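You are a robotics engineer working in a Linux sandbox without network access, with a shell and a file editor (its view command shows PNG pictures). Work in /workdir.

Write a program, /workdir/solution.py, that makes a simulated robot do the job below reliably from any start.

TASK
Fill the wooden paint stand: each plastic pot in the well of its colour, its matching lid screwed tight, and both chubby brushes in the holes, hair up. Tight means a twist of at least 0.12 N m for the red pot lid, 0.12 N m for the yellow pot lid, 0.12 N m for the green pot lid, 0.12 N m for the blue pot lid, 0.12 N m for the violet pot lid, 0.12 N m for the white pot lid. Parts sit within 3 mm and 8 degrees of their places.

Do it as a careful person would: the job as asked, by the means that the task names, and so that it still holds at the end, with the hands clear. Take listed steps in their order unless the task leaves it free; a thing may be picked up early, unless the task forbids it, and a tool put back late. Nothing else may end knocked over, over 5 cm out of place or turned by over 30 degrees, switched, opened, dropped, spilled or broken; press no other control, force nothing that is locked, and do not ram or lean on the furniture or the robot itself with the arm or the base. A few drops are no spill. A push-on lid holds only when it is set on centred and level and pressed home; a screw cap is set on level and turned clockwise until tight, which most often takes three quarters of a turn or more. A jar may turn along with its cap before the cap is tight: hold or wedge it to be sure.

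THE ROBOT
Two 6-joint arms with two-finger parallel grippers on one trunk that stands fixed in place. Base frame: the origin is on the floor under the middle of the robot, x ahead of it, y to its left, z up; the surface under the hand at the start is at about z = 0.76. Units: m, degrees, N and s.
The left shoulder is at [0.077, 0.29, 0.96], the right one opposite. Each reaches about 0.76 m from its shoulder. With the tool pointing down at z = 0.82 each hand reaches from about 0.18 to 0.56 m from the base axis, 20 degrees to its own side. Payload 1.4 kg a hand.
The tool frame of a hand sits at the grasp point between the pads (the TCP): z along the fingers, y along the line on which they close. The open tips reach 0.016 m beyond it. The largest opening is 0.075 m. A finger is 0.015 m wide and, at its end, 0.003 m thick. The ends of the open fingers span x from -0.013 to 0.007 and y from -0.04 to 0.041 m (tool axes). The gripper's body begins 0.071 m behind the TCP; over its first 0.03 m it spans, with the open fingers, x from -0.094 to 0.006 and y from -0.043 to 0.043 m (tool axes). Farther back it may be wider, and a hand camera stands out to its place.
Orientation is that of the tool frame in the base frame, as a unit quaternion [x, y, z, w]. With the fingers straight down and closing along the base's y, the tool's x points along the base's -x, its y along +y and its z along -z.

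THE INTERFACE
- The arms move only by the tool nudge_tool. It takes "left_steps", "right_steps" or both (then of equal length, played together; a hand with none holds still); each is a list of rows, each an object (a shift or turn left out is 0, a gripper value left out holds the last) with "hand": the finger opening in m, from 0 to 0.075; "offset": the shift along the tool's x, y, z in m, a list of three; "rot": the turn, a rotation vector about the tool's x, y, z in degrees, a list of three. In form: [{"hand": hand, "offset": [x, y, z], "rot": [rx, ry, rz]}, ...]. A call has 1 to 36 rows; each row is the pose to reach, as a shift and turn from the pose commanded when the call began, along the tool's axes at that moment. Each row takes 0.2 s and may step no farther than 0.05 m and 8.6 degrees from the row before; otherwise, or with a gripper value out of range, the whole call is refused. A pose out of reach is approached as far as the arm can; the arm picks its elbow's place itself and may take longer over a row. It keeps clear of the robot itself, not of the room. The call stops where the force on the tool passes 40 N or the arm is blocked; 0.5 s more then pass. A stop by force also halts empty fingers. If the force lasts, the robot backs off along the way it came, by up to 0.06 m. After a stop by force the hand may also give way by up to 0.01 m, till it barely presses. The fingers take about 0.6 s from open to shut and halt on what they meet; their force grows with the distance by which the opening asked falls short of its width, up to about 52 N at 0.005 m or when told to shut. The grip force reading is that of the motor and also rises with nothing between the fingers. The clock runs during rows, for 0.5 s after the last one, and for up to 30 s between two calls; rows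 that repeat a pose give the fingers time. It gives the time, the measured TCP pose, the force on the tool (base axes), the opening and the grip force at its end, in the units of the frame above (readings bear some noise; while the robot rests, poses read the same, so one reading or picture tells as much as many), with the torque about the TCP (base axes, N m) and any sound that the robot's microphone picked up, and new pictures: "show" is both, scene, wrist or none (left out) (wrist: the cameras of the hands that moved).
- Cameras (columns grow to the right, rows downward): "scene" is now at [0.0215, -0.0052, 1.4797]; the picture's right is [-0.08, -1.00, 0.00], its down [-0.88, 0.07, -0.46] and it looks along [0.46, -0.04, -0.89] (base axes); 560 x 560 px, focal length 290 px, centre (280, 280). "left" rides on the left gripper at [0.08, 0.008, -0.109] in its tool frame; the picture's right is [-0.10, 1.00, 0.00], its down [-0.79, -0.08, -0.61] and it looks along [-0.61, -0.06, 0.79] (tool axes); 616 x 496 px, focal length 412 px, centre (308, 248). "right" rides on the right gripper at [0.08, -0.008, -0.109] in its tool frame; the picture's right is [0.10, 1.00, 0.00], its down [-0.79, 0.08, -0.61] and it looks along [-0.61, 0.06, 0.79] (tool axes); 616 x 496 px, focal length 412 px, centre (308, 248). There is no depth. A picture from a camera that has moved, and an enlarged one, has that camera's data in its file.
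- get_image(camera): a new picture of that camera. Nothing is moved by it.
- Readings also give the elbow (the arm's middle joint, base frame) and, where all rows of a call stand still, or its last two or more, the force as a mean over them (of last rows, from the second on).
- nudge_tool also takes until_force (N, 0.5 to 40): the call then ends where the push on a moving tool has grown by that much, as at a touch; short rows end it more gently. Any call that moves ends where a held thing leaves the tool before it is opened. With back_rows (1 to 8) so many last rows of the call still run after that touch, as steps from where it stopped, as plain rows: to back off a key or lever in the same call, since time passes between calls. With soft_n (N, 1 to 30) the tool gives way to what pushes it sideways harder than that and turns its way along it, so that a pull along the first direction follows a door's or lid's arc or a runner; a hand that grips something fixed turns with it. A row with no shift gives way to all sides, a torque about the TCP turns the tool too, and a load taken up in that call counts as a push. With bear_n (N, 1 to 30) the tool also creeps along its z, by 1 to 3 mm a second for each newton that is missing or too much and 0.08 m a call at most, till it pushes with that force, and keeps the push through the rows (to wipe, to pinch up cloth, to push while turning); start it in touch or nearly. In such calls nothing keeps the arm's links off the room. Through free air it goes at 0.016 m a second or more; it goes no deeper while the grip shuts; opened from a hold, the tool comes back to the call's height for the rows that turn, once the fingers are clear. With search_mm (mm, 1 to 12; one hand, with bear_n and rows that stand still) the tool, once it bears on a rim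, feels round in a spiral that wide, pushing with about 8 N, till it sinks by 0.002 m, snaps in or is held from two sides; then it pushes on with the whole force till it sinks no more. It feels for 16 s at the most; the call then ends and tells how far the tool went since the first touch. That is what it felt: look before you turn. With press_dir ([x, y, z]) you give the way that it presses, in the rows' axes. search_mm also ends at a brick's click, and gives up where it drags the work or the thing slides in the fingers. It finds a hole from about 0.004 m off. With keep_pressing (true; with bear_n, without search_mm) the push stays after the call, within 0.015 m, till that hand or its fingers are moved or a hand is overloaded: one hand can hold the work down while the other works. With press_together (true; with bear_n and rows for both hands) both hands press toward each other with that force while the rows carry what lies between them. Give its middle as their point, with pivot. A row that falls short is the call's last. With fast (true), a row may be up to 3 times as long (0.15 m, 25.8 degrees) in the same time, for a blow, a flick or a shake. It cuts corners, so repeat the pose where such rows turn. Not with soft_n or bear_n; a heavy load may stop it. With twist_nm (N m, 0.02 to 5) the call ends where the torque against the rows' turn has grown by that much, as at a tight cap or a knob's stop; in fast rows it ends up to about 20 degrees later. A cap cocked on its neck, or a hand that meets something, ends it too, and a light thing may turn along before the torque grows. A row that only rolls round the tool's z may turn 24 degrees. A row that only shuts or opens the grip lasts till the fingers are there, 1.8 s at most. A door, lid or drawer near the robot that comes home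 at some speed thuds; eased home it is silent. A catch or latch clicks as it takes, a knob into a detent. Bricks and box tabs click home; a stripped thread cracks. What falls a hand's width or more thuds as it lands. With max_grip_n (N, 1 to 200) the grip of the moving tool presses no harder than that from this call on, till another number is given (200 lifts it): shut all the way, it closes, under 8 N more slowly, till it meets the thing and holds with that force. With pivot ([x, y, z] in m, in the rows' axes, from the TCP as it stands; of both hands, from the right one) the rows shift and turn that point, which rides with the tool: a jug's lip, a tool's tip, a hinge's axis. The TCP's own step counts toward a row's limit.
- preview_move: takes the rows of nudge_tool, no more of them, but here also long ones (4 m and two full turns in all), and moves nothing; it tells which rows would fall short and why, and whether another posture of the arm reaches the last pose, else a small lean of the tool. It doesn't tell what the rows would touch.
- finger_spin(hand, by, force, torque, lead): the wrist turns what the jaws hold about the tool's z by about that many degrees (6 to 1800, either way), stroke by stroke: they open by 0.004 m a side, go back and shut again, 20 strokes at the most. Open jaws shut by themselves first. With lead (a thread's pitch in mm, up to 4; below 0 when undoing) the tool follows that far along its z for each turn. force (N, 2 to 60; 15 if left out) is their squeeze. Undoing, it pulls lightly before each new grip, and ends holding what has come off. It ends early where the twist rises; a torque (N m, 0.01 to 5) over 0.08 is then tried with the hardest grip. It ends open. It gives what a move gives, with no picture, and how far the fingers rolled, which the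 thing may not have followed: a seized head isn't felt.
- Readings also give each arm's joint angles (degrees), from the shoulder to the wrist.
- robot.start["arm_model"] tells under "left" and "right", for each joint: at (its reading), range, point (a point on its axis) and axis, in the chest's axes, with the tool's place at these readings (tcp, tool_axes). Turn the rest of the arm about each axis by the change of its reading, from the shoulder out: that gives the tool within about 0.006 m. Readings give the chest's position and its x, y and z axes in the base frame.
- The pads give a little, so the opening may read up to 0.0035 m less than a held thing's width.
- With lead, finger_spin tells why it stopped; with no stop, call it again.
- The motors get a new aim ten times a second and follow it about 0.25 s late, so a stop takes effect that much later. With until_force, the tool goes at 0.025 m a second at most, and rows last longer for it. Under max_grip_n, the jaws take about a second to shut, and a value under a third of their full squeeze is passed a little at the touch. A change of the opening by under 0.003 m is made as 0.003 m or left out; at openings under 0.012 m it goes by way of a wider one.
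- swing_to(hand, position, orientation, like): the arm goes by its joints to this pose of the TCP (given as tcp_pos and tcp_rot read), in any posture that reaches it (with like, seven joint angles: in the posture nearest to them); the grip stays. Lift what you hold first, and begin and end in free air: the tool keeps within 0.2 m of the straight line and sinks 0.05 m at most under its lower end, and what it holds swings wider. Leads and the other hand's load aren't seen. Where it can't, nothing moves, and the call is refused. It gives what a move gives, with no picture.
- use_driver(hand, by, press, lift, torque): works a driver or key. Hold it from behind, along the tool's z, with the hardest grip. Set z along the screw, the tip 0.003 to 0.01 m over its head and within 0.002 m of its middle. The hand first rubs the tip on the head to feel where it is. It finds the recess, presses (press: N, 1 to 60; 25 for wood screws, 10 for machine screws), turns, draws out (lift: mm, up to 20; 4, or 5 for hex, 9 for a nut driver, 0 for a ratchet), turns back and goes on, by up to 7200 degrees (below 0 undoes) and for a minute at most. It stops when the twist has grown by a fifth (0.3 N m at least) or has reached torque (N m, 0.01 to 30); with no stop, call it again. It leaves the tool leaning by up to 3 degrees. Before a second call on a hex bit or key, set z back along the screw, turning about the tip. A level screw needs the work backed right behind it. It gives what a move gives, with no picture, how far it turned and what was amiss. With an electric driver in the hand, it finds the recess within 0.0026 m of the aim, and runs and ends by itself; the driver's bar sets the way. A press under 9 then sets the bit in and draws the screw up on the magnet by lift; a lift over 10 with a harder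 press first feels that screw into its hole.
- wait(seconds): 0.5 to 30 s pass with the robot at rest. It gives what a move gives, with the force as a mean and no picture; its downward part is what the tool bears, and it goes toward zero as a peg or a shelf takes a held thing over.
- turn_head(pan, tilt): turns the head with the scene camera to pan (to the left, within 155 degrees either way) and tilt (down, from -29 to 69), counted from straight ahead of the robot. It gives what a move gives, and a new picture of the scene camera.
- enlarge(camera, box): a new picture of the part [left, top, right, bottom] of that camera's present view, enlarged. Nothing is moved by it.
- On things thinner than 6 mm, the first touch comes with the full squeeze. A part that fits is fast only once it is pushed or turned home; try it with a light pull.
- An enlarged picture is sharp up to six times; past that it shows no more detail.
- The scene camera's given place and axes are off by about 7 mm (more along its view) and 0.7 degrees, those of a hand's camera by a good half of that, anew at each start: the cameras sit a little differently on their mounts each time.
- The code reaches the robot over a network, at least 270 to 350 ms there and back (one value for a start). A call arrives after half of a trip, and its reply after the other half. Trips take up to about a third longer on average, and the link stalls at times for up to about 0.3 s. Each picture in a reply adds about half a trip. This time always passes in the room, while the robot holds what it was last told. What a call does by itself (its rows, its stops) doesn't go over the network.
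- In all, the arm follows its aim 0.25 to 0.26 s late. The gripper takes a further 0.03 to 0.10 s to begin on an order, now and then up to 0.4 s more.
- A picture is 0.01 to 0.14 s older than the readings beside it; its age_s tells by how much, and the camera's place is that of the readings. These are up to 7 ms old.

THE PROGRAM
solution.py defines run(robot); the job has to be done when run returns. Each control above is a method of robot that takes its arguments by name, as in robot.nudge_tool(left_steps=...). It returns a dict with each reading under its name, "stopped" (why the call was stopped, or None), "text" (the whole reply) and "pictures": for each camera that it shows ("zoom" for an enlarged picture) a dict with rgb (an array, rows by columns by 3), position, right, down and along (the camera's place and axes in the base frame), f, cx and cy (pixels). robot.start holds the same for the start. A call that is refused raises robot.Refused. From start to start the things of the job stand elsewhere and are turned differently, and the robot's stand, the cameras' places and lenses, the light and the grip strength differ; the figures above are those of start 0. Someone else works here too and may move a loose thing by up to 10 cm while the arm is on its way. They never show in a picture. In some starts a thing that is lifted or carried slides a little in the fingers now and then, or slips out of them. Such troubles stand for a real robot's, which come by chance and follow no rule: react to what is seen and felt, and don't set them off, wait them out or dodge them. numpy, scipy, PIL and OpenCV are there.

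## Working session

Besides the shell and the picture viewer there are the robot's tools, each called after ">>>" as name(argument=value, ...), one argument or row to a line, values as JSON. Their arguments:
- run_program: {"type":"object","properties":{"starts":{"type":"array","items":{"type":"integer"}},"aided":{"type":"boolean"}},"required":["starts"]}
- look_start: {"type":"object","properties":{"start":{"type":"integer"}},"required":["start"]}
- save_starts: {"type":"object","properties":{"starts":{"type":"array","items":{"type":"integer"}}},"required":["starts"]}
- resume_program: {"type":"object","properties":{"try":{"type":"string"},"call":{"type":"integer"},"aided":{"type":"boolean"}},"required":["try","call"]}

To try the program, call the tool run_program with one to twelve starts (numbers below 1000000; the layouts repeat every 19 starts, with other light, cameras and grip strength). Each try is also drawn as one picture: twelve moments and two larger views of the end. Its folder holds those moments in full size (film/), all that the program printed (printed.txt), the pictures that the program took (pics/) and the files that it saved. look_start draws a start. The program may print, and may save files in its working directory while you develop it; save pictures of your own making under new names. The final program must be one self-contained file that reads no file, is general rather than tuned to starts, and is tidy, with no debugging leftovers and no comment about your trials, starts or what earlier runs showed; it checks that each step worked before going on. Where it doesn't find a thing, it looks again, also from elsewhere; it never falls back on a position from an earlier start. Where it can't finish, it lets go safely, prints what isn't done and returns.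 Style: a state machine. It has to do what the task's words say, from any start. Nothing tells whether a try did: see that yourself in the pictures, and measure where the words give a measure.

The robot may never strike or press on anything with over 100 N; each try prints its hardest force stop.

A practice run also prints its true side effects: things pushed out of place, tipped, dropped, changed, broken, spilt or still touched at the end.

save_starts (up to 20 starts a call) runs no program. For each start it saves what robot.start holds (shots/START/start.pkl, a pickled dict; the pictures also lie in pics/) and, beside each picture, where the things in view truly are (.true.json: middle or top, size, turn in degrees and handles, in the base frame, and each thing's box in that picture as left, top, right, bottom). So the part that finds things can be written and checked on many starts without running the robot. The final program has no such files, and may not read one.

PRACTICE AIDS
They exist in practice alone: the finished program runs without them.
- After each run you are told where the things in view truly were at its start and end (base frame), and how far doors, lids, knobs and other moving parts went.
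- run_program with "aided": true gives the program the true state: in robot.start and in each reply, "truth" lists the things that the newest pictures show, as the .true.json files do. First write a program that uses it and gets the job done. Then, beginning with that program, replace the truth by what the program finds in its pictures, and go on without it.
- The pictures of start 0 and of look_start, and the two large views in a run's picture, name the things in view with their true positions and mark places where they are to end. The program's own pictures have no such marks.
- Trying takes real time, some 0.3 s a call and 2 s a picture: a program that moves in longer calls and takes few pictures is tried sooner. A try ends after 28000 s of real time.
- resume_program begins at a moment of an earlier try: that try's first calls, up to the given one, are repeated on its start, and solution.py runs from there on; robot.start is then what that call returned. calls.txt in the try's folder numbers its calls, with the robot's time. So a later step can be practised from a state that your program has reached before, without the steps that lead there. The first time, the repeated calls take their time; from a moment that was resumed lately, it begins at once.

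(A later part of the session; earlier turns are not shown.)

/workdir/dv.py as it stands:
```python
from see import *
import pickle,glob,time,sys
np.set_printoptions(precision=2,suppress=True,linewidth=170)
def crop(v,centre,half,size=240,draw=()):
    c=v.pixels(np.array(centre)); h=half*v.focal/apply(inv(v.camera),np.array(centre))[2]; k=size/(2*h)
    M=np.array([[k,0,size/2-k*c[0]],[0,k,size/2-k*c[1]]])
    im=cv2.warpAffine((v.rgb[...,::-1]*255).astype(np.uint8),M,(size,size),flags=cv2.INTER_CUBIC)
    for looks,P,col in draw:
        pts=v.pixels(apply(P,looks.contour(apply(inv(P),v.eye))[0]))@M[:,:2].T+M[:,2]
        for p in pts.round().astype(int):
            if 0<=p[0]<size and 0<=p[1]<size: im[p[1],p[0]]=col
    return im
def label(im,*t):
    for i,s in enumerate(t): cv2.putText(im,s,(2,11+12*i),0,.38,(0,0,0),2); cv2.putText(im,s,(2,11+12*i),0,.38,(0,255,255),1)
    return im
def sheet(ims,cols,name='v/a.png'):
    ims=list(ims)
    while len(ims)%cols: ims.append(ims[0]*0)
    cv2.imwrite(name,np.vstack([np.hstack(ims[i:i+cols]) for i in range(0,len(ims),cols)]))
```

>>> run_program(
  starts=[0,2,4,5,6,11,7,18],
  aided=true,
)

```text
start 0: the program ran to its end; ended at 3253 s after 1905 calls; force stops 0; side effects: pots brush1 is still touched; picture: runs/036_start0/film.png
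truly, at the start (base frame, m): red paint pot middle [0.444, 0.357, 0.787], turned 78.0 degrees; yellow paint pot middle [0.299, 0.411, 0.778], turned -172.0 degrees; green paint pot middle [0.281, 0.196, 0.783], turned -61.0 degrees; blue paint pot middle [0.451, 0.202, 0.787], turned 30.0 degrees; violet paint pot middle [0.378, 0.202, 0.787], turned 129.0 degrees; white paint pot middle [0.381, 0.393, 0.783], turned 105.0 degrees; chubby paintbrush middle [0.386, 0.127, 0.784], turned -90.0 degrees; chubby paintbrush middle [0.383, -0.238, 0.784], turned -89.0 degrees; red pot lid middle [0.472, -0.318, 0.774], turned -3.0 degrees; yellow pot lid middle [0.413, -0.477, 0.774], turned -79.0 degrees; green pot lid middle [0.392, -0.396, 0.774], turned -107.0 degrees; blue pot lid middle [0.414, -0.3, 0.774], turned -133.0 degrees; violet pot lid middle [0.482, -0.417, 0.772], turned 2.0 degrees; white pot lid middle [0.295, -0.483, 0.771], turned 77.0 degrees; paint pot board middle [0.385, 0.24, 0.771], turned -90.0 degrees; paint stand middle [0.415, -0.05, 0.774], turned -90.0 degrees
truly, at the end (base frame, m): red paint pot middle [0.46, 0.038, 0.794], turned 10.0 degrees; yellow paint pot middle [0.389, 0.037, 0.794], turned -93.0 degrees; green paint pot middle [0.461, -0.028, 0.794], turned 106.0 degrees; blue paint pot middle [0.389, -0.027, 0.794], turned -16.0 degrees; violet paint pot middle [0.46, -0.092, 0.794], turned 45.0 degrees; white paint pot middle [0.389, -0.093, 0.794], turned 14.0 degrees; chubby paintbrush middle [0.455, -0.15, 0.845], turned -18.0 degrees; red pot lid middle [0.46, 0.038, 0.809], turned -131.0 degrees; yellow pot lid middle [0.389, 0.037, 0.809], turned 74.0 degrees; green pot lid middle [0.461, -0.028, 0.809], turned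 -24.0 degrees; blue pot lid middle [0.389, -0.027, 0.809], turned 61.0 degrees; violet pot lid middle [0.46, -0.092, 0.809], turned -151.0 degrees; white pot lid middle [0.389, -0.093, 0.809], turned -19.0 degrees; lid board middle [0.385, -0.35, 0.771], turned -89.0 degrees
truly, parts that move: spare paint drawer slides from 0 (shut) to 320 (open) mm: 0 at the start, 0 to 0 on the way, 0 at the end
trouble: the stand is not where it was
trouble: the stand is not where it was
trouble: the stand is not where it was
trouble: the left arm finds no free way
trouble: the left arm finds no free way
END #1905 t=3248 real=2586 done 6 troubles 8

start 2: the program ran to its end; ended at 3011 s after 1551 calls; force stops 0; side effects: none; picture: runs/036_start2/film.png
truly, at the start (base frame, m): red paint pot middle [0.461, 0.356, 0.787], turned 59.0 degrees; yellow paint pot middle [0.359, 0.438, 0.787], turned 10.0 degrees; green paint pot middle [0.318, 0.256, 0.787], turned -175.0 degrees; blue paint pot middle [0.476, 0.289, 0.787], turned 36.0 degrees; violet paint pot middle [0.345, 0.381, 0.787], turned -25.0 degrees; white paint pot middle [0.473, 0.43, 0.787], turned -160.0 degrees; chubby paintbrush middle [0.397, 0.192, 0.784], turned -94.0 degrees; chubby paintbrush middle [0.407, -0.176, 0.784], turned -93.0 degrees; red pot lid middle [0.318, -0.223, 0.774], turned 175.0 degrees; yellow pot lid middle [0.475, -0.428, 0.772], turned 179.0 degrees; green pot lid middle [0.405, -0.241, 0.774], turned -7.0 degrees; blue pot lid middle [0.432, -0.318, 0.774], turned 113.0 degrees; violet pot lid middle [0.464, -0.257, 0.774], turned 92.0 degrees; white pot lid middle [0.34, -0.403, 0.774], turned 37.0 degrees; paint stand middle [0.415, 0.0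, 0.774], turned -90.0 degrees; paint pot board middle [0.405, 0.305, 0.771], turned -94.0 degrees
truly, at the end (base frame, m): red paint pot middle [0.461, 0.087, 0.794], turned 78.0 degrees; green paint pot middle [0.461, 0.022, 0.794], turned 37.0 degrees; violet paint pot middle [0.46, -0.043, 0.794], turned -20.0 degrees; chubby paintbrush middle [0.385, -0.101, 0.845], turned -88.0 degrees; chubby paintbrush middle [0.456, -0.104, 0.845], turned -22.0 degrees; red pot lid middle [0.461, 0.087, 0.809], turned 106.0 degrees; yellow pot lid middle [0.389, 0.088, 0.809], turned -159.0 degrees; green pot lid middle [0.461, 0.022, 0.809], turned 121.0 degrees; blue pot lid middle [0.388, 0.022, 0.809], turned -13.0 degrees; violet pot lid middle [0.46, -0.043, 0.809], turned -3.0 degrees; white pot lid middle [0.389, -0.042, 0.809], turned -51.0 degrees; wide flat paintbrush middle [0.563, -0.119, 0.794], turned 64.0 degrees; lid board middle [0.402, -0.285, 0.771], turned -93.0 degrees; mixing cup middle [0.582, -0.086, 0.775], turned -91.0 degrees; spare mixing cup middle [0.61, -0.305, 0.775], turned -50.0 degrees; paint stand middle [0.415, 0.0, 0.774], turned -90.0 degrees
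trouble: the stand is not where it was
trouble: the stand is not where it was
trouble: the stand is not where it was
trouble: the stand is not where it was
trouble: the stand is not where it was
END #1551 t=3010 real=2086 done 7 troubles 8

start 4: the program ran to its end; ended at 3290 s after 1654 calls; force stops 0; side effects: pots brush1 is still touched; picture: runs/036_start4/film.png
truly, at the start (base frame, m): red paint pot middle [0.355, 0.428, 0.778], turned 88.0 degrees; yellow paint pot middle [0.447, 0.48, 0.787], turned -113.0 degrees; green paint pot middle [0.488, 0.306, 0.787], turned 171.0 degrees; blue paint pot middle [0.554, 0.311, 0.787], turned -4.0 degrees; violet paint pot middle [0.509, 0.484, 0.787], turned 169.0 degrees; white paint pot middle [0.393, 0.332, 0.787], turned -170.0 degrees; chubby paintbrush middle [0.462, 0.261, 0.784], turned -97.0 degrees; chubby paintbrush middle [0.485, -0.138, 0.784], turned -93.0 degrees; red pot lid middle [0.394, -0.219, 0.774], turned -176.0 degrees; yellow pot lid middle [0.572, -0.391, 0.77], turned 62.0 degrees; green pot lid middle [0.385, -0.386, 0.771], turned 81.0 degrees; blue pot lid middle [0.46, -0.324, 0.774], turned -169.0 degrees; violet pot lid middle [0.476, -0.182, 0.774], turned -93.0 degrees; white pot lid middle [0.579, -0.269, 0.771], turned 169.0 degrees; paint pot board middle [0.476, 0.374, 0.771], turned -97.0 degrees; paint stand middle [0.515, 0.05, 0.774], turned -90.0 degrees
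truly, at the end (base frame, m): red paint pot middle [0.561, 0.138, 0.794], turned -175.0 degrees; yellow paint pot middle [0.489, 0.137, 0.794], turned -139.0 degrees; green paint pot middle [0.561, 0.072, 0.794], turned -145.0 degrees; blue paint pot middle [0.49, 0.072, 0.794], turned -59.0 degrees; violet paint pot middle [0.561, 0.007, 0.794], turned -177.0 degrees; white paint pot middle [0.49, 0.007, 0.794], turned -98.0 degrees; chubby paintbrush middle [0.556, -0.05, 0.877], turned -121.0 degrees; chubby paintbrush middle [0.379, 0.016, 0.766], turned 0.0 degrees; red pot lid middle [0.561, 0.138, 0.809], turned -72.0 degrees; yellow pot lid middle [0.489, 0.137, 0.809], turned -62.0 degrees; green pot lid middle [0.561, 0.072, 0.809], turned 48.0 degrees; blue pot lid middle [0.49, 0.072, 0.809], turned -5.0 degrees; violet pot lid middle [0.561, 0.007, 0.809], turned -158.0 degrees; white pot lid middle [0.49, 0.007, 0.809], turned -174.0 degrees; wide flat paintbrush middle [0.663, -0.069, 0.794], turned 64.0 degrees; paint stand middle [0.515, 0.05, 0.774], turned -90.0 degrees
truly, parts that move: pen drawer slides from 0 (shut) to 320 (open) mm: 0 at the start, 0 to 0 on the way, 0 at the end; spare paint drawer slides from 0 (shut) to 320 (open) mm: 0 at the start, 0 to 0 on the way, 0 at the end
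trouble: the stand is not where it was
trouble: the stand is not where it was
trouble: the stand is not where it was
trouble: the stand is not where it was
trouble: the stand is not where it was
END #1654 t=3290 real=2227 done 6 troubles 8

start 5: the program ran to its end; ended at 2886 s after 1520 calls; force stops 0; side effects: none; picture: runs/036_start5/film.png
truly, at the start (base frame, m): red paint pot middle [0.235, 0.271, 0.783], turned 1.0 degrees; yellow paint pot middle [0.241, 0.205, 0.783], turned -2.0 degrees; green paint pot middle [0.383, 0.16, 0.787], turned 30.0 degrees; blue paint pot middle [0.259, 0.337, 0.787], turned 16.0 degrees; violet paint pot middle [0.322, 0.28, 0.787], turned -18.0 degrees; white paint pot middle [0.441, 0.341, 0.783], turned -172.0 degrees; chubby paintbrush middle [0.35, 0.105, 0.784], turned -87.0 degrees; chubby paintbrush middle [0.298, -0.289, 0.784], turned -84.0 degrees; red pot lid middle [0.235, -0.38, 0.774], turned -11.0 degrees; yellow pot lid middle [0.34, -0.527, 0.774], turned 129.0 degrees; green pot lid middle [0.375, -0.409, 0.774], turned 1.0 degrees; blue pot lid middle [0.271, -0.431, 0.774], turned -84.0 degrees; violet pot lid middle [0.299, -0.349, 0.774], turned -75.0 degrees; white pot lid middle [0.235, -0.491, 0.774], turned -89.0 degrees; paint stand middle [0.365, -0.1, 0.774], turned -90.0 degrees; paint pot board middle [0.344, 0.218, 0.771], turned -87.0 degrees
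truly, at the end (base frame, m): green paint pot middle [0.41, -0.079, 0.794], turned 16.0 degrees; violet paint pot middle [0.41, -0.143, 0.794], turned 2.0 degrees; chubby paintbrush middle [0.405, -0.201, 0.845], turned -119.0 degrees; chubby paintbrush middle [0.298, -0.289, 0.784], turned -84.0 degrees; red pot lid middle [0.41, -0.013, 0.809], turned 169.0 degrees; yellow pot lid middle [0.339, -0.013, 0.809], turned 136.0 degrees; green pot lid middle [0.41, -0.079, 0.809], turned -124.0 degrees; blue pot lid middle [0.338, -0.078, 0.809], turned -116.0 degrees; violet pot lid middle [0.41, -0.143, 0.809], turned -116.0 degrees; white pot lid middle [0.339, -0.143, 0.809], turned -35.0 degrees; wide flat paintbrush middle [0.513, -0.219, 0.794], turned 64.0 degrees; paint stand middle [0.365, -0.1, 0.774], turned -90.0 degrees; lid board middle [0.31, -0.399, 0.771], turned -84.0 degrees; mixing cup middle [0.532, -0.186, 0.775], turned -91.0 degrees; violet paint jar middle [0.555, -0.117, 0.779], turned -98.0 degrees; spare mixing cup middle [0.56, -0.405, 0.775], turned -50.0 degrees
trouble: the stand is not where it was
trouble: the left arm finds no free way
trouble: the left arm finds no free way
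trouble: the left arm finds no free way
trouble: the stand is not where it was
END #1520 t=2885 real=2060 done 6 troubles 8

start 6: the program ran to its end; ended at 3256 s after 1725 calls; force stops 0; side effects: pots brush2 is still touched; picture: runs/036_start6/film.png
truly, at the start (base frame, m): red paint pot middle [0.579, 0.264, 0.787], turned -115.0 degrees; yellow paint pot middle [0.639, 0.386, 0.783], turned -98.0 degrees; green paint pot middle [0.468, 0.186, 0.787], turned 127.0 degrees; blue paint pot middle [0.58, 0.19, 0.787], turned -88.0 degrees; violet paint pot middle [0.477, 0.272, 0.787], turned 28.0 degrees; white paint pot middle [0.471, 0.334, 0.787], turned 176.0 degrees; chubby paintbrush middle [0.538, 0.123, 0.784], turned -90.0 degrees; chubby paintbrush middle [0.496, -0.234, 0.784], turned -85.0 degrees; red pot lid middle [0.449, -0.325, 0.774], turned -72.0 degrees; yellow pot lid middle [0.502, -0.432, 0.774], turned -66.0 degrees; green pot lid middle [0.525, -0.323, 0.774], turned 159.0 degrees; blue pot lid middle [0.601, -0.286, 0.771], turned -40.0 degrees; violet pot lid middle [0.435, -0.487, 0.772], turned 81.0 degrees; white pot lid middle [0.611, -0.406, 0.772], turned 65.0 degrees; lid board middle [0.506, -0.345, 0.771], turned -85.0 degrees; paint pot board middle [0.538, 0.236, 0.771], turned -90.0 degrees
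truly, at the end (base frame, m): red paint pot middle [0.611, 0.037, 0.794], turned 152.0 degrees; yellow paint pot middle [0.54, 0.037, 0.794], turned -117.0 degrees; green paint pot middle [0.611, -0.028, 0.794], turned 90.0 degrees; violet paint pot middle [0.611, -0.093, 0.794], turned -7.0 degrees; chubby paintbrush middle [0.538, 0.123, 0.784], turned -90.0 degrees; chubby paintbrush middle [0.603, -0.149, 0.88], turned 32.0 degrees; red pot lid middle [0.611, 0.037, 0.809], turned 170.0 degrees; yellow pot lid middle [0.54, 0.037, 0.809], turned -121.0 degrees; green pot lid middle [0.611, -0.028, 0.809], turned -67.0 degrees; blue pot lid middle [0.54, -0.028, 0.809], turned -142.0 degrees; violet pot lid middle [0.611, -0.093, 0.809], turned -110.0 degrees; white pot lid middle [0.54, -0.093, 0.809], turned 56.0 degrees; wide flat paintbrush middle [0.713, -0.169, 0.794], turned 64.0 degrees; paint stand middle [0.566, -0.05, 0.774], turned -90.0 degrees; mixing cup middle [0.732, -0.136, 0.775], turned -91.0 degrees; lid board middle [0.506, -0.345, 0.771], turned -85.0 degrees
truly, parts that move: pen drawer slides from 0 (shut) to 320 (open) mm: 0 at the start, 0 to 0 on the way, 0 at the end; spare paint drawer slides from 0 (shut) to 320 (open) mm: 0 at the start, 0 to 0 on the way, 0 at the end
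trouble: the right arm has not arrived
trouble: the right arm has not arrived
trouble: the right arm finds no free way
trouble: the red jar does not go into its well
trouble: the stand is not where it was
END #1725 t=3256 real=2371 done 6 troubles 8

start 11: the program ran to its end; ended at 2326 s after 1215 calls; force stops 1, the hardest at 43 N; side effects: none; picture: runs/036_start11/film.png
truly, at the start (base frame, m): red paint pot middle [0.43, 0.5, 0.787], turned 111.0 degrees; yellow paint pot middle [0.333, 0.472, 0.787], turned 168.0 degrees; green paint pot middle [0.251, 0.334, 0.787], turned -138.0 degrees; blue paint pot middle [0.354, 0.328, 0.787], turned -69.0 degrees; violet paint pot middle [0.27, 0.484, 0.787], turned -163.0 degrees; white paint pot middle [0.277, 0.398, 0.787], turned -73.0 degrees; chubby paintbrush middle [0.333, 0.259, 0.784], turned -95.0 degrees; chubby paintbrush middle [0.316, -0.163, 0.784], turned -85.0 degrees; red pot lid middle [0.297, -0.29, 0.774], turned -108.0 degrees; yellow pot lid middle [0.413, -0.396, 0.774], turned -67.0 degrees; green pot lid middle [0.326, -0.365, 0.774], turned -3.0 degrees; blue pot lid middle [0.349, -0.217, 0.774], turned 108.0 degrees; violet pot lid middle [0.414, -0.214, 0.773], turned -17.0 degrees; white pot lid middle [0.241, -0.386, 0.773], turned -3.0 degrees; paint stand middle [0.365, 0.05, 0.774], turned -90.0 degrees; paint pot board middle [0.343, 0.372, 0.771], turned -95.0 degrees
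truly, at the end (base frame, m): red paint pot middle [0.421, 0.185, 0.794], turned 115.0 degrees; green paint pot middle [0.447, 0.125, 0.794], turned -164.0 degrees; blue paint pot middle [0.381, 0.097, 0.794], turned -60.0 degrees; violet paint pot middle [0.473, 0.065, 0.794], turned 154.0 degrees; white paint pot middle [0.252, -0.04, 0.779], turned -154.0 degrees; chubby paintbrush middle [0.332, 0.26, 0.784], turned -95.0 degrees; chubby paintbrush middle [0.492, 0.013, 0.845], turned -4.0 degrees; red pot lid middle [0.421, 0.185, 0.809], turned -164.0 degrees; yellow pot lid middle [0.356, 0.157, 0.809], turned 98.0 degrees; green pot lid middle [0.447, 0.125, 0.809], turned -10.0 degrees; blue pot lid middle [0.381, 0.097, 0.809], turned 47.0 degrees; violet pot lid middle [0.473, 0.065, 0.809], turned -29.0 degrees; white pot lid middle [0.27, -0.108, 0.766], turned -88.0 degrees; wide flat paintbrush middle [0.529, -0.044, 0.794], turned 39.0 degrees; mixing cup middle [0.562, -0.022, 0.775], turned -118.0 degrees; paint stand middle [0.415, 0.088, 0.775], turned -67.0 degrees
trouble: the right arm finds no free way
trouble: the white pot is not where it was
trouble: the right arm stopped in row 2 (right hand): the force on the tool passed its limit at 43 N (the read
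trouble: the right arm fell short
trouble: the stand is not where it was
END #1215 t=2325 real=1605 done 5 troubles 8

start 7: the program ran to its end; ended at 3046 s after 1746 calls; force stops 0; side effects: pots brush2 is still touched; picture: runs/036_start7/film.png
truly, at the start (base frame, m): red paint pot middle [0.396, 0.214, 0.787], turned -42.0 degrees; yellow paint pot middle [0.273, 0.276, 0.779], turned 129.0 degrees; green paint pot middle [0.33, 0.214, 0.787], turned 12.0 degrees; blue paint pot middle [0.369, 0.4, 0.783], turned -24.0 degrees; violet paint pot middle [0.299, 0.352, 0.783], turned 40.0 degrees; white paint pot middle [0.367, 0.338, 0.787], turned -8.0 degrees; chubby paintbrush middle [0.413, 0.134, 0.784], turned -88.0 degrees; chubby paintbrush middle [0.385, -0.239, 0.784], turned -90.0 degrees; red pot lid middle [0.286, -0.386, 0.771], turned -121.0 degrees; yellow pot lid middle [0.407, -0.495, 0.773], turned -21.0 degrees; blue pot lid middle [0.36, -0.311, 0.774], turned -150.0 degrees; violet pot lid middle [0.427, -0.304, 0.774], turned -90.0 degrees; white pot lid middle [0.287, -0.47, 0.772], turned 52.0 degrees; paint stand middle [0.415, -0.05, 0.774], turned -90.0 degrees; paint pot board middle [0.409, 0.247, 0.771], turned -88.0 degrees; lid board middle [0.385, -0.35, 0.771], turned -90.0 degrees
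truly, at the end (base frame, m): red paint pot middle [0.461, 0.036, 0.794], turned 54.0 degrees; green paint pot middle [0.46, -0.027, 0.794], turned 30.0 degrees; blue paint pot middle [0.389, -0.027, 0.794], turned -124.0 degrees; white paint pot middle [0.389, -0.093, 0.794], turned -117.0 degrees; chubby paintbrush middle [0.413, 0.134, 0.784], turned -88.0 degrees; chubby paintbrush middle [0.149, -0.503, 0.994], turned -164.0 degrees; red pot lid middle [0.461, 0.036, 0.809], turned -77.0 degrees; yellow pot lid middle [0.389, 0.037, 0.809], turned -173.0 degrees; green pot lid middle [0.46, -0.027, 0.809], turned 118.0 degrees; blue pot lid middle [0.389, -0.027, 0.809], turned 49.0 degrees; violet pot lid middle [0.46, -0.093, 0.809], turned 112.0 degrees; white pot lid middle [0.389, -0.093, 0.809], turned -84.0 degrees; lid board middle [0.385, -0.349, 0.771], turned -90.0 degrees
truly, parts that move: spare paint drawer slides from 0 (shut) to 320 (open) mm: 0 at the start, 0 to 0 on the way, 0 at the end
trouble: the stand is not where it was
trouble: the stand is not where it was
trouble: the right arm finds no free way
trouble: the right arm finds no free way
trouble: the right arm finds no free way
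END #1746 t=3038 real=2232 done 6 troubles 8

start 18: the program ran to its end; ended at 3464 s after 1694 calls; force stops 0; side effects: none; picture: runs/036_start18/film.png
truly, at the start (base frame, m): red paint pot middle [0.587, 0.187, 0.779], turned 91.0 degrees; yellow paint pot middle [0.421, 0.398, 0.784], turned -72.0 degrees; green paint pot middle [0.436, 0.225, 0.787], turned -67.0 degrees; blue paint pot middle [0.557, 0.27, 0.787], turned -127.0 degrees; violet paint pot middle [0.426, 0.316, 0.787], turned 91.0 degrees; white paint pot middle [0.531, 0.396, 0.783], turned -68.0 degrees; chubby paintbrush middle [0.462, 0.131, 0.784], turned -92.0 degrees; chubby paintbrush middle [0.46, -0.225, 0.784], turned -92.0 degrees; red pot lid middle [0.479, -0.359, 0.774], turned -145.0 degrees; yellow pot lid middle [0.472, -0.435, 0.774], turned -37.0 degrees; green pot lid middle [0.554, -0.435, 0.771], turned -117.0 degrees; blue pot lid middle [0.553, -0.343, 0.772], turned -14.0 degrees; violet pot lid middle [0.386, -0.419, 0.774], turned 160.0 degrees; white pot lid middle [0.392, -0.481, 0.772], turned 169.0 degrees; paint stand middle [0.515, -0.05, 0.774], turned -90.0 degrees; paint pot board middle [0.467, 0.244, 0.771], turned -92.0 degrees
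truly, at the end (base frame, m): yellow paint pot middle [0.49, 0.037, 0.794], turned -22.0 degrees; blue paint pot middle [0.49, -0.028, 0.794], turned -99.0 degrees; violet paint pot middle [0.56, -0.093, 0.794], turned 119.0 degrees; white paint pot middle [0.489, -0.094, 0.794], turned 60.0 degrees; chubby paintbrush middle [0.485, -0.15, 0.845], turned -89.0 degrees; chubby paintbrush middle [0.555, -0.15, 0.845], turned 123.0 degrees; red pot lid middle [0.56, 0.037, 0.809], turned 151.0 degrees; yellow pot lid middle [0.49, 0.037, 0.809], turned -50.0 degrees; green pot lid middle [0.56, -0.028, 0.809], turned -140.0 degrees; blue pot lid middle [0.49, -0.028, 0.809], turned -34.0 degrees; violet pot lid middle [0.56, -0.093, 0.809], turned 109.0 degrees; white pot lid middle [0.489, -0.094, 0.809], turned -86.0 degrees; wide flat paintbrush middle [0.663, -0.169, 0.794], turned 64.0 degrees; lid board middle [0.456, -0.336, 0.771], turned -92.0 degrees; paint stand middle [0.515, -0.05, 0.774], turned -90.0 degrees; mixing cup middle [0.682, -0.136, 0.775], turned -91.0 degrees
truly, parts that move: spare paint drawer slides from 0 (shut) to 320 (open) mm: 0 at the start, 0 to 0 on the way, 0 at the end; pen drawer slides from 0 (shut) to 320 (open) mm: 0 at the start, 0 to 0 on the way, 0 at the end
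trouble: the stand is not where it was
trouble: the stand is not where it was
trouble: the stand is not where it was
trouble: the stand is not where it was
trouble: the stand is not where it was
END #1694 t=3463 real=2415 done 7 troubles 8
```

```bash
cd /workdir && for s in 18 2; do echo == $s; awk '/plant_brush/{f=1} f' runs/036_start$s/log.txt | cut -c1-170 | head -90; done; cat rv.py
```

```text
== 18
#1213 plant_brush chubby brush t=2420 real=1583
  #1218 rest chubby brush 1 [ 467.1 -236.2  787.1] m0.75 err [-3.3  1.2  3.1] tilt 92/90
  #1221 rest chubby brush 2 [ 469.  -238.1  784.4] m0.78 err [-1.4 -0.7  0.4] tilt 90/90
  #1228 take right chubby brush grip [42.1 -0.   4.7] lean -90/0.0 w 10.1
  #1236 held right chubby brush 1 moved [ 0.4  3.3 -1.7] 2.9 deg m0.67 err [-4.9  0.1 -1. ] tilt 33/30
  #1239 held right chubby brush 2 moved [-3.  -0.6 -1.6] 0.6 deg m0.73 err [ 0.8 -1.2 -0. ] tilt 30/30
  #1246 take left chubby brush grip [-0.1  0.  12. ] lean -75/-0.0 w 10.5
  #1246 met at [-117.4   27.8  874.1] axis [ 0.5 -0.   0.9]
  #1258 anchor [-2.3 -1.4  1.6] [ 0. -0. -0.]
  #1262 anchor [ 0.4 -1.8  0.2] [ 0.1  0.1 -0.2]
  #1262 held left chubby brush 2 moved [ 1.  -0.1  0.3] 1.3 deg m0.91 err [-0.4 -0.1 -0.9] tilt 2/1
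  #1268 INSERT left chubby brush False [ 0.7 -2.  19.4] tilt 1.0 grip [ 0.8 -0.1 12.3] lean -76/1.1 w 10.5 landed 0 0.8
trouble: the stand is not where it was
#1274 recover chubby brush t=2562 real=1697
#1274 survey chubby brush t=2562 real=1697
  lost []
#1280 plant_brush chubby brush t=2579 real=1711
  #1288 anchor [-0.8 -0.6  1.1] [ 0.2  0.  -0. ]
  #1291 anchor [-1.4 -0.1  0.4] [ 0.1 -0.   0.1]
  #1291 held left chubby brush 2 moved [1.4 4.1 2.4] 2.1 deg m0.70 err [ 2.1  3.8 -3.3] tilt 2/1
  #1305 INSERT left chubby brush False [ 2.3 -3.  19.7] tilt 1.3 grip [ 2.3  4.  14.7] lean -76/-0.9 w 10.7 landed 3 2.0
  #1311 anchor [-0.8 -1.5  0.9] [ 0.1  0.  -0.1]
  #1314 anchor [-0.6 -1.7 -0.1] [ 0.2 -0.1  0. ]
  #1314 held left chubby brush 2 moved [-0.4 -2.3 -1.3] 1.1 deg m0.85 err [ 0.4  1.5 -2.1] tilt 1/2
  #1323 INSERT left chubby brush False [ 2.5 -2.5 20.1] tilt 1.4 grip [ 1.9  1.7 13.3] lean -77/0.1 w 10.7 landed 1 0.8
  #1330 anchor [-0.1 -1.7  0. ] [0.1 0.1 0. ]
  #1334 anchor [-2.4  0.3  2.3] [-0.   0.   0.2]
  #1334 held left chubby brush 2 moved [ 0.8 -2.4 -1.3] 0.9 deg m0.79 err [ 0.3  0.8 -2.1] tilt 1/1
  #1340 INSERT left chubby brush True [ 0.8 -0.8 -1.9] tilt 1.0 grip [ 2.7 -0.8 12. ] lean -77/1.0 w 10.7 landed 0 0.3
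  SEATED chubby brush off [0.1 0.1 1. ] tilt 0
#1344 inspect_brush chubby brush t=2714 real=1815
trouble: the stand is not where it was
#1349 recover chubby brush t=2730 real=1822
#1349 survey chubby brush t=2730 real=1822
  lost []
#1353 plant_brush chubby brush t=2736 real=1828
  #1358 rest chubby brush 1 [ 563.5 -162.4  844. ] m0.89 err [-1.9 -0.  -1. ] tilt 1/0
  #1362 rest chubby brush 2 [ 565.3 -164.8  843. ] m0.80 err [-0.  -2.4 -2. ] tilt 0/0
  #1369 take right chubby brush grip [-0.7 -0.   5.2] lean -37/0.0 w 10.5
  #1378 anchor [0.9 1.4 1. ] [-0.2  0.2 -0.2]
  #1382 anchor [-1.  -1.6 -0.6] [-0.1 -0.1 -0.1]
  #1382 held right chubby brush 2 moved [-1.2 -0.8 -0.5] 0.1 deg m0.75 err [ 0.8  0.2 -0.6] tilt 0/0
  #1389 INSERT right chubby brush True [ 1.5 -0.6  0.2] tilt 0.4 grip [-1.9 -0.8  4.6] lean -37/0.1 w 10.5 landed 0 0.4
  SEATED chubby brush off [0.1 0.1 1. ] tilt 0
#1393 inspect_brush chubby brush t=2826 real=1887
trouble: the stand is not where it was
#1396 recover chubby brush t=2830 real=1890
#1396 survey chubby brush t=2830 real=1890
  lost []
#1400 plant_brush chubby brush t=2836 real=1896
  #1405 rest chubby brush 1 [471.5 116.7 787.4] m0.78 err [-0.9 -1.9  3.4] tilt 92/90
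  #1408 rest chubby brush 2 [473.4 119.7 783.8] m0.73 err [ 1.   1.1 -0.2] tilt 91/90
  #1415 take left chubby brush grip [41.5 -0.   5.6] lean -90/-0.0 w 10.1
  #1424 anchor [-1.4 -0.2  0.2] [0.1 0.1 0.2]
  #1427 anchor [ 0.1 -1.   2. ] [ 0.  -0.1 -0.1]
  #1427 held left chubby brush 2 moved [1.4 0.6 0. ] 0.8 deg m0.80 err [ 0.2  0.3 -1.2] tilt 1/1
  #1437 INSERT left chubby brush True [ 1.5 -1.7 -1. ] tilt 1.1 grip [42.9  0.6  5.6] lean -90/0.8 w 10.1 landed 1 0.4
  SEATED chubby brush off [ 0.1 -0.   1. ] tilt 0
#1441 inspect_brush chubby brush t=2923 real=1956
  #1446 anchor [-0.9 -0.3  0.6] [0.2 0.1 0.2]
  INSPECT chubby brush 0.82 [ 0.9  1.4 -1.3] tilt 0.8
#1446 survey chubby brush t=2940 real=1965
  lost []
#1450 plant_brush chubby brush t=2946 real=1972
  #1454 rest chubby brush 1 [ 563.7 -161.7  843.6] m0.62 err [-1.7  0.6 -1.4] tilt 1/0
  #1458 rest chubby brush 2 [ 566.6 -161.1  843.3] m0.74 err [ 1.3  1.3 -1.7] tilt 0/0
  #1465 take right chubby brush grip [-2. -0.  4.] lean -60/0.0 w 10.7
  #1473 anchor [0.6 0.9 0. ] [-0.  -0.2  0.4]
  #1476 anchor [-0.1 -1.2 -0.8] [-0.3 -0.1  0.2]
  #1476 held right chubby brush 2 moved [-0.6 -0.3  0.3] 0.2 deg m0.76 err [ 0.8 -0.6 -1.3] tilt 0/0
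  #1484 INSERT right chubby brush True [ 1.2  1.1 -0.6] tilt 0.5 grip [-2.5 -0.3  4.3] lean -60/-0.1 w 10.7 landed 0 0.6
  SEATED chubby brush off [1.1 0.1 1. ] tilt 0
#1488 inspect_brush chubby brush t=3026 real=2024
trouble: the stand is not where it was
#1491 recover chubby brush t=3030 real=2026
#1491 survey chubby brush t=3030 real=2026
  lost []
#1496 plant_brush chubby brush t=3041 real=2033
  #1500 rest chubby brush 1 [ 564.  -162.1  843.3] m0.69 err [-2.4  0.3 -1.7] tilt 1/0
  #1504 rest chubby brush 2 [ 566.6 -161.6  843.1] m0.76 err [ 0.2  0.8 -1.9] tilt 0/0
  #1511 take right chubby brush grip [-2.1 -0.   4.4] lean -60/-0.0 w 10.7
  #1520 anchor [1.4 0.8 0.2] [-0.   0.   0.2]
  #1523 anchor [-0.1 -1.1 -1.1] [-0.1 -0.1  0.2]
  #1523 held right chubby brush 2 moved [ 0.2 -0.8 -0.3] 0.2 deg m0.76 err [-0.  -0.1 -1.6] tilt 1/1
  #1530 INSERT right chubby brush True [ 0.2 -0.2 -1.2] tilt 0.6 grip [-1.9 -0.8  4.1] lean -60/0.2 w 10.7 landed 0 0.4
  SEATED chubby brush off [0.1 0.1 1. ] tilt 0
#1534 inspect_brush chubby brush t=3122 real=2084
trouble: the stand is not where it was
#1537 recover chubby brush t=3127 real=2086
#1537 survey chubby brush t=3127 real=2086
== 2
#1261 plant_brush chubby brush t=2382 real=1632
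  #1266 rest chubby brush 1 [ 410.9 -171.4  783.5] m0.84 err [-1.  -1.9 -0.5] tilt 92/90
  #1269 rest chubby brush 2 [ 411.2 -171.1  783.8] m0.79 err [-0.7 -1.6 -0.2] tilt 91/90
  #1276 take right chubby brush grip [41.  -0.  16.7] lean -83/0.0 w 10.1
  #1285 anchor [ 0.3  2.7 -0.9] [-0.   0.   0.1]
  #1289 anchor [-1.2  2.3 -0.9] [-0.  -0.1 -0. ]
  #1289 held right chubby brush 2 moved [ 0.8 -1.1  0.5] 0.4 deg m0.83 err [ 0.7  0.1 -2. ] tilt 1/1
  #1295 INSERT right chubby brush False [ 3.1  3.4 19.1] tilt 2.5 grip [41.8 -1.1 17.2] lean -82/-0.0 w 10.1 landed 0 0.9
trouble: the stand is not where it was
#1302 recover chubby brush t=2472 real=1700
#1302 survey chubby brush t=2472 real=1700
  lost []
#1309 plant_brush chubby brush t=2488 real=1715
trouble: the stand is not where it was
#1318 recover chubby brush t=2512 real=1732
#1318 survey chubby brush t=2512 real=1732
  lost []
#1325 plant_brush chubby brush t=2530 real=1748
  #1334 anchor [ 0.5  2.9 -0.7] [-0.1  0.   0.1]
  #1338 anchor [-1.4  2.4 -0.7] [-0.1 -0.   0.1]
  #1338 held right chubby brush 2 moved [ 0.3 -0.2 -1.3] 1.6 deg m0.83 err [ 0.7 -0.2 -1.3] tilt 2/2
  #1348 INSERT right chubby brush False [ 3.6  3.5 20.1] tilt 2.8 grip [42.1 -1.3 15.9] lean -84/0.0 w 10.1 landed 1 0.8
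  #1355 anchor [ 0.8  3.  -1. ] [-0.  0. -0.]
  #1359 anchor [-1.   2.5 -0.6] [-0.1  0.   0.1]
  #1359 held right chubby brush 2 moved [0.4 1.8 0.4] 0.5 deg m0.83 err [ 0.9  0.4 -1.9] tilt 1/1
  #1374 INSERT right chubby brush True [ 0.8  0.7 -1.8] tilt 1.5 grip [42.5  0.4 16.3] lean -84/-0.1 w 10.1 landed 2 0.5
  SEATED chubby brush off [-0.6 -0.2  1. ] tilt 0
#1378 inspect_brush chubby brush t=2638 real=1832
trouble: the stand is not where it was
#1381 recover chubby brush t=2646 real=1836
#1381 survey chubby brush t=2646 real=1836
  lost []
#1386 plant_brush chubby brush t=2653 real=1842
  #1391 rest chubby brush 1 [396.4 196.8 786.5] m0.76 err [-4.5  0.4  2.5] tilt 92/90
  #1394 rest chubby brush 2 [398.5 198.9 784.7] m0.77 err [-2.4  2.4  0.7] tilt 90/90
  #1401 take left chubby brush grip [41.6 -0.   5.1] lean -90/0.0 w 10.1
  #1410 anchor [ 0.6 -1.  -0. ] [ 0.1 -0.   0.1]
  #1413 anchor [-0.2 -0.9 -0.3] [ 0.   0.1 -0.1]
  #1413 held left chubby brush 2 moved [2.8 3.7 0.9] 0.3 deg m0.77 err [ 1.4  1.2 -2. ] tilt 0/0
  #1432 INSERT left chubby brush True [ 1.5  0.8 -1.3] tilt 0.9 grip [44.4  3.7  6. ] lean -90/-0.2 w 10.1 landed 3 1.4
  SEATED chubby brush off [-0.6 -0.8  1. ] tilt 0
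#1436 inspect_brush chubby brush t=2753 real=1914
  #1441 anchor [ 0.5 -0.6 -0. ] [0.2 0.1 0.2]
  INSPECT chubby brush 0.78 [ 0.6  1.7 -1.6] tilt 1.9
#1441 survey chubby brush t=2770 real=1921
  lost []
#1445 plant_brush chubby brush t=2776 real=1926
  #1450 rest chubby brush 1 [459.2 -94.8 843.6] m0.79 err [ 0.2  0.8 -1.4] tilt 1/0
  #1454 rest chubby brush 2 [459.  -94.6 843.3] m0.83 err [ 0.1  0.9 -1.7] tilt 0/0
  #1461 take right chubby brush grip [-0.3 -0.   5.6] lean -60/-0.0 w 10.8
  #1470 anchor [-0.9  2.6 -0.4] [-0.  -0.1  0.5]
  #1474 anchor [-2.1  4.  -1.1] [-0.1 -0.1  0.1]
  #1474 held right chubby brush 2 moved [-0.6 -0.7 -1.8] 0.0 deg m0.76 err [ 0.3 -0.1  0. ] tilt 0/0
  #1481 INSERT right chubby brush True [ 0.9 -0.4  0.4] tilt 0.7 grip [-0.9 -0.7  3.8] lean -60/0.0 w 10.8 landed 0 0.1
  SEATED chubby brush off [-0.6 -0.2  1. ] tilt 0
#1485 inspect_brush chubby brush t=2862 real=1994
trouble: the stand is not where it was
#1488 recover chubby brush t=2867 real=1996
#1488 survey chubby brush t=2867 real=1996
  lost []
#1493 plant_brush chubby brush t=2878 real=2002
  #1499 rest chubby brush 1 [457.2 -98.  844.5] m0.85 err [-1.7 -2.5 -0.5] tilt 1/0
  #1502 rest chubby brush 2 [458.1 -97.2 843.5] m0.84 err [-0.8 -1.7 -1.5] tilt 0/0
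  #1509 take left chubby brush grip [ 1.4 -0.   6.9] lean -38/0.0 w 10.8
trouble: the stand is not where it was
#1517 recover chubby brush t=2930 real=2030
#1517 survey chubby brush t=2930 real=2030
  lost []
#1523 plant_brush chubby brush t=2944 real=2042
  #1531 anchor [-3.4 -5.3  2.6] [ 0. -0. -0.]
  #1534 anchor [-2.3 -1.7  1. ] [-0.1 -0.  -0.1]
  #1534 held left chubby brush 2 moved [-1.1  1.3 -2.8] 0.2 deg m0.75 err [-0.4 -0.5  1.4] tilt 0/0
  #1542 INSERT left chubby brush True [ 0.2 -0.9  2. ] tilt 0.2 grip [0.3 1.3 4.1] lean -37/-0.2 w 10.6 landed 0 0.6
  SEATED chubby brush off [ 0.4 -4.2  1. ] tilt 3
#1546 inspect_brush chubby brush t=2994 real=2079
trouble: the stand is not where it was
#1551 recover chubby brush t=3010 real=2086
not done: chubby brush
END #1551 t=3010 real=2086 done 7 troubles 8
# rv.py RUN n n n ... : show logged views with the last fit drawn
from dv import *
def load(run,want=lambda n:True):
    V={}
    for n,(cam,f,c,op,im,fits) in pickle.load(open(glob.glob(f'runs/{run}*')[0]+'/views.pkl','rb')).items():
        if not want(n): continue
        v=View(dict(rgb=cv2.imdecode(im,1)[...,::-1],f=f,cx=c[0]+.5,cy=c[1]+.5),cam); v.open=(cv2.imdecode(op,0)>0).astype(np.float32); v.fits=fits; V[n]=v
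    for c in pickle.load(open(glob.glob(f'runs/{run}*')[0]+'/cases.pkl','rb')):
        for n in c[1]:
            if c[5][0] is not None and n in V: V[n].fits.append((c[3][:2],c[5][0],c[5][1]))
    return V
def show(v,fits=None,w=420,text=''):
    im=(v.rgb[...,::-1]*255).astype(np.uint8).copy(); k=w/im.shape[1]; im=cv2.resize(im,None,fx=k,fy=k,interpolation=cv2.INTER_AREA)
    op=cv2.resize(v.open,im.shape[1::-1]); im[(op>0.05)&(op<.95)]=(0,255,0)
    for of,P,s in (v.fits[-1:] if fits is None else fits):
        looks=StandLooks() if of=='stand' else looks_of(Thing(*of,None))
        for p in ((v.pixels(apply(P,looks.contour(apply(inv(P),v.eye))[0]))+.5)*k-.5).round().astype(int):
            if 0<=p[0]<im.shape[1] and 0<=p[1]<im.shape[0]: im[p[1]:p[1]+2,p[0]:p[0]+2]=(0,255,255)
        text+=' %.2f'%s
    out=np.zeros((int(w*496/616)+1,w,3),np.uint8) if v.rgb.shape[0]!=v.rgb.shape[1] else np.zeros((w,w,3),np.uint8); out[:im.shape[0]]=im[:out.shape[0]]
    return label(out,text)
if __name__=='__main__':
    rs=[tuple(map(int,(a+'-'+a).split('-')[:2])) for a in sys.argv[2:]]
    V=load(sys.argv[1],lambda n:any(lo<=n<=hi for lo,hi in rs)); ns=[]
    for a in sys.argv[2:]:
        lo,hi=map(int,(a+'-'+a).split('-')[:2]); ns+=[n for n in V if lo<=n<=hi]
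    w=420 if len(ns)<=9 else 320
    ims=[show(V[n],w=w,text=str(n)) for n in ns]; h=max(i.shape[0] for i in ims)
    sheet([np.pad(i,((0,h-i.shape[0]),(0,0),(0,0))) for i in ims],min(len(ims),3 if len(ns)<=9 else 4))
```

```bash
cd /workdir && for s in 0 2 4 5 6 7 11 18; do echo == $s; awk '/plant_brush/{exit} {print}' runs/036_start$s/log.txt | grep -E "trouble|SAYS|LAG|INSERT.*False" | cut -c1-220; done
```

```text
== 0
  #653 INSERT right violet lid False [0.9 0.8 4.4] tilt 0.2 grip [ 1.4 -0.2 15.3] lean -15/-0.3 w 36.0 landed 1 0.5
  #666 INSERT right violet lid False [0.9 0.2 3.5] tilt 0.1 grip [ 1.3 -0.2 15.5] lean -15/-0.2 w 36.0 landed 0 0.8
  #1702 LAG right cmd [324.6  -8.3 977.2] read [322.   -6.9 979.3] deg [-0.8 -0.1 -6. ] q [ 22.4  29.7 137.8 -84.3 -69.   96.9]
== 2
  #291 SAYS nudge_tool stopped in row 6 (right hand): the held thing left the tool; the commanded pose is now the measured one
trouble: the right arm stopped in row 6 (right hand): the held thing left the tool; the commanded pose is now the measured one
trouble: the blue lid is not where it was
  #1129 INSERT right white lid False [-0.2  1.   5. ] tilt 0.3 grip [ 1.  -0.2 10.5] lean -3/0.1 w 35.8 landed 2 0.2
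  #1205 LAG left cmd [304.6  99.7 875.9] read [301.  102.3 865.7] deg [-0.5  0.8 -6.3] q [ -7.3  31.8 155.5 -80.9  81.   -9.4]
  #1208 LAG left cmd [301.   92.1 876.4] read [295.4  94.2 865.5] deg [-0.5  0.9 -6.9] q [ -9.2  32.1 155.3 -81.1  80.8 -10.6]
  #1209 LAG left cmd [303.6  84.  881.1] read [297.   86.7 867.8] deg [-0.4  0.9 -8.1] q [-10.7  32.3 154.  -81.8  80.8 -10.4]
  #1210 LAG left cmd [309.4  74.9 890.1] read [305.1  78.5 875.7] deg [-0.5  0.9 -7.4] q [-12.1  31.  152.4 -81.5  80.8  -6.4]
  #1215 LAG left cmd [312.9  45.  903.6] read [309.3  48.6 889.7] deg [-0.2  1.2 -6. ] q [-18.1  28.6 151.1 -82.8  76.   -1.3]
  #1234 LAG left cmd [321.4  93.7 881.9] read [317.4  94.8 870.3] deg [-0.2  0.9 -6.8] q [ -8.3  32.9 151.2 -81.   81.1 -11.5]
== 4
trouble: the right hand does not hold the red pot
trouble: the right hand does not hold the red pot
trouble: the right hand does not hold the red pot
  #552 INSERT left violet jar False [ 1.3 -0.6 10.6] tilt 0.1 grip [ 9.6  0.7 20. ] lean -33/0.0 w 35.7 landed 0 0.9
  #567 INSERT left violet jar False [ 0.2 -0.3 10.4] tilt 0.3 grip [ 9.6  0.6 20. ] lean -35/-0.1 w 35.7 landed 1 0.6
  #581 INSERT left violet jar False [-0.3 -1.3 10.1] tilt 0.3 grip [ 9.5  0.6 20.1] lean -35/-0.3 w 35.7 landed 1 0.7
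== 5
  #66 SAYS nudge_tool stopped in row 6 (left hand): the held thing left the tool; the commanded pose is now the measured one
trouble: the left arm stopped in row 6 (left hand): the held thing left the tool; the commanded pose is now the measured one
== 6
trouble: the red lid is not where it was
trouble: the red jar has turned in the right hand
  #307 INSERT left red jar False [ 0.1  0.1 10.2] tilt 0.3 grip [ 7.7  0.1 21.7] lean -38/0.2 w 36.0 landed 1 0.1
  #317 INSERT left red jar False [ 1.3  0.8 10.1] tilt 0.2 grip [ 7.7  0.1 21.8] lean -38/0.4 w 36.0 landed 0 0.6
  #327 INSERT left red jar False [ 1.1 -1.8 10.7] tilt 0.5 grip [ 7.7  0.1 21.8] lean -38/0.4 w 36.0 landed 0 0.5
  #348 INSERT left red jar False [ 5.9 -2.4 11.8] tilt 1.3 grip [ 7.6  0.1 21.9] lean -38/0.3 w 36.0 landed 3 0.9
trouble: the red jar does not go into its well
  #563 INSERT right green jar False [ 4.6  2.3 12.2] tilt 1.4 grip [ 9.2  0.1 20. ] lean -40/-0.0 w 36.0 landed 0 0.3
  #871 INSERT right yellow lid False [1.7 1.7 4. ] tilt 0.6 grip [ 0.3  0.1 10.1] lean -1/0.0 w 35.6 landed 0 0.1
  #1231 LAG right cmd [518.3 -38.4 836.9] read [482.9 -50.2 830.9] deg [-1.3  9.3  0.2] q [30.8 71.7 25.  79.9  0.4 -0.5]
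trouble: the right arm has not arrived
  #1232 LAG right cmd [ 508.8 -403.1 1028.1] read [ 517.  -401.1 1010.5] deg [-4.9 -6.9  1.2] q [-14.3  32.3  57.   65.5  -5.3  -0.3]
  #1233 LAG right cmd [ 143.4 -556.7 1000. ] read [ 160.3 -554.3  925.8] deg [-8.8  0.6 -0.3] q [-73.5  11.7 104.6  64.5  -8.8  -1.9]
trouble: the right arm has not arrived
trouble: the right arm finds no free way
  #1515 INSERT left red jar False [ 0.2 -0.4 11.1] tilt 0.4 grip [ 7.1  0.5 16.8] lean -36/-0.1 w 35.6 landed 0 0.8
  #1525 INSERT left red jar False [ 0.5  0.4 10.2] tilt 0.5 grip [ 7.   0.5 17.4] lean -38/-0.5 w 35.6 landed 0 0.7
  #1546 INSERT left red jar False [-0.5 -0.8 10.1] tilt 0.1 grip [ 7.   0.4 17.2] lean -38/-0.6 w 35.6 landed 3 1.3
  #1562 INSERT left red jar False [ 5.8 -2.1 12.4] tilt 1.7 grip [ 7.   0.5 17.3] lean -38/-0.6 w 35.6 landed 2 0.8
trouble: the red jar does not go into its well
== 7
trouble: the green jar has turned in the right hand
  #1101 SAYS nudge_tool stopped in row 4 (left hand): the held thing left the tool; the commanded pose is now the measured one
trouble: the left arm stopped in row 4 (left hand): the held thing left the tool; the commanded pose is now the measured one
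== 11
  #437 INSERT right green jar False [ 2.2  1.8 11. ] tilt 1.2 grip [-1.1  0.  24.4] lean 1/-0.4 w 35.4 landed 3 1.3
trouble: the white pot is not where it was
trouble: the right arm finds no free way
trouble: the white pot is not where it was
trouble: the right arm finds no free way
trouble: the white pot is not where it was
  #1150 LAG right cmd [ 250.  -108.   757.8] read [256.6 -88.7 796.7] deg [ 4.2 -2.7 -0.8] q [  36.4   55.4   82.2   90.5  -31.5 -116.4]
  #1151 LAG right cmd [ 250.  -108.   757.8] read [253.4 -93.4 801.1] deg [ 3.9 -2.6  1. ] q [  36.3   54.3   83.6   90.5  -31.1 -114.8]
  #1152 SAYS nudge_tool stops so far: 1, the hardest at 43 N | stopped in row 2 (right hand): the force on the tool passed its limit at 43 N (the readings are from after the stop); the commanded pose is now the measured 
trouble: the right arm stopped in row 2 (right hand): the force on the tool passed its limit at 43 N (the readings are from after the stop); the commanded pose is now the measured one
  #1153 SAYS nudge_tool stops so far: 1, the hardest at 43 N
  #1154 SAYS nudge_tool right hand out of reach, approached as far as the arm can: row 1 (row 1: joint 4 at its end (1 is at the shoulder); short by 0.025 m and 5.0 degrees) | stops so far: 1, the hardest at 43 N
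trouble: the right arm fell short
  #1155 SAYS nudge_tool stops so far: 1, the hardest at 43 N
  #1156 SAYS nudge_tool stops so far: 1, the hardest at 43 N
  #1157 SAYS nudge_tool stops so far: 1, the hardest at 43 N
  #1158 SAYS nudge_tool stops so far: 1, the hardest at 43 N
  #1158 LAG right cmd [ 273.6 -515.2  972. ] read [ 286.9 -512.6  958.9] deg [-1.4 -0.1 -1.6] q [-43.8  22.8  82.8  80.6  -8.7 -30.3]
  #1159 SAYS nudge_tool stops so far: 1, the hardest at 43 N
  #1159 LAG right cmd [ 143.4 -556.7 1000. ] read [ 158.1 -557.7  984.2] deg [-1.2  1.1 -1.2] q [-70.   11.4  91.3  78.4  -1.2   0.8]
== 18
```

```bash
cd /workdir && python3 rv.py 036_start18 1258 1262 1270-1274 1345-1349 1394-1396 1446 1489-1491
```

```text
(no output)
```

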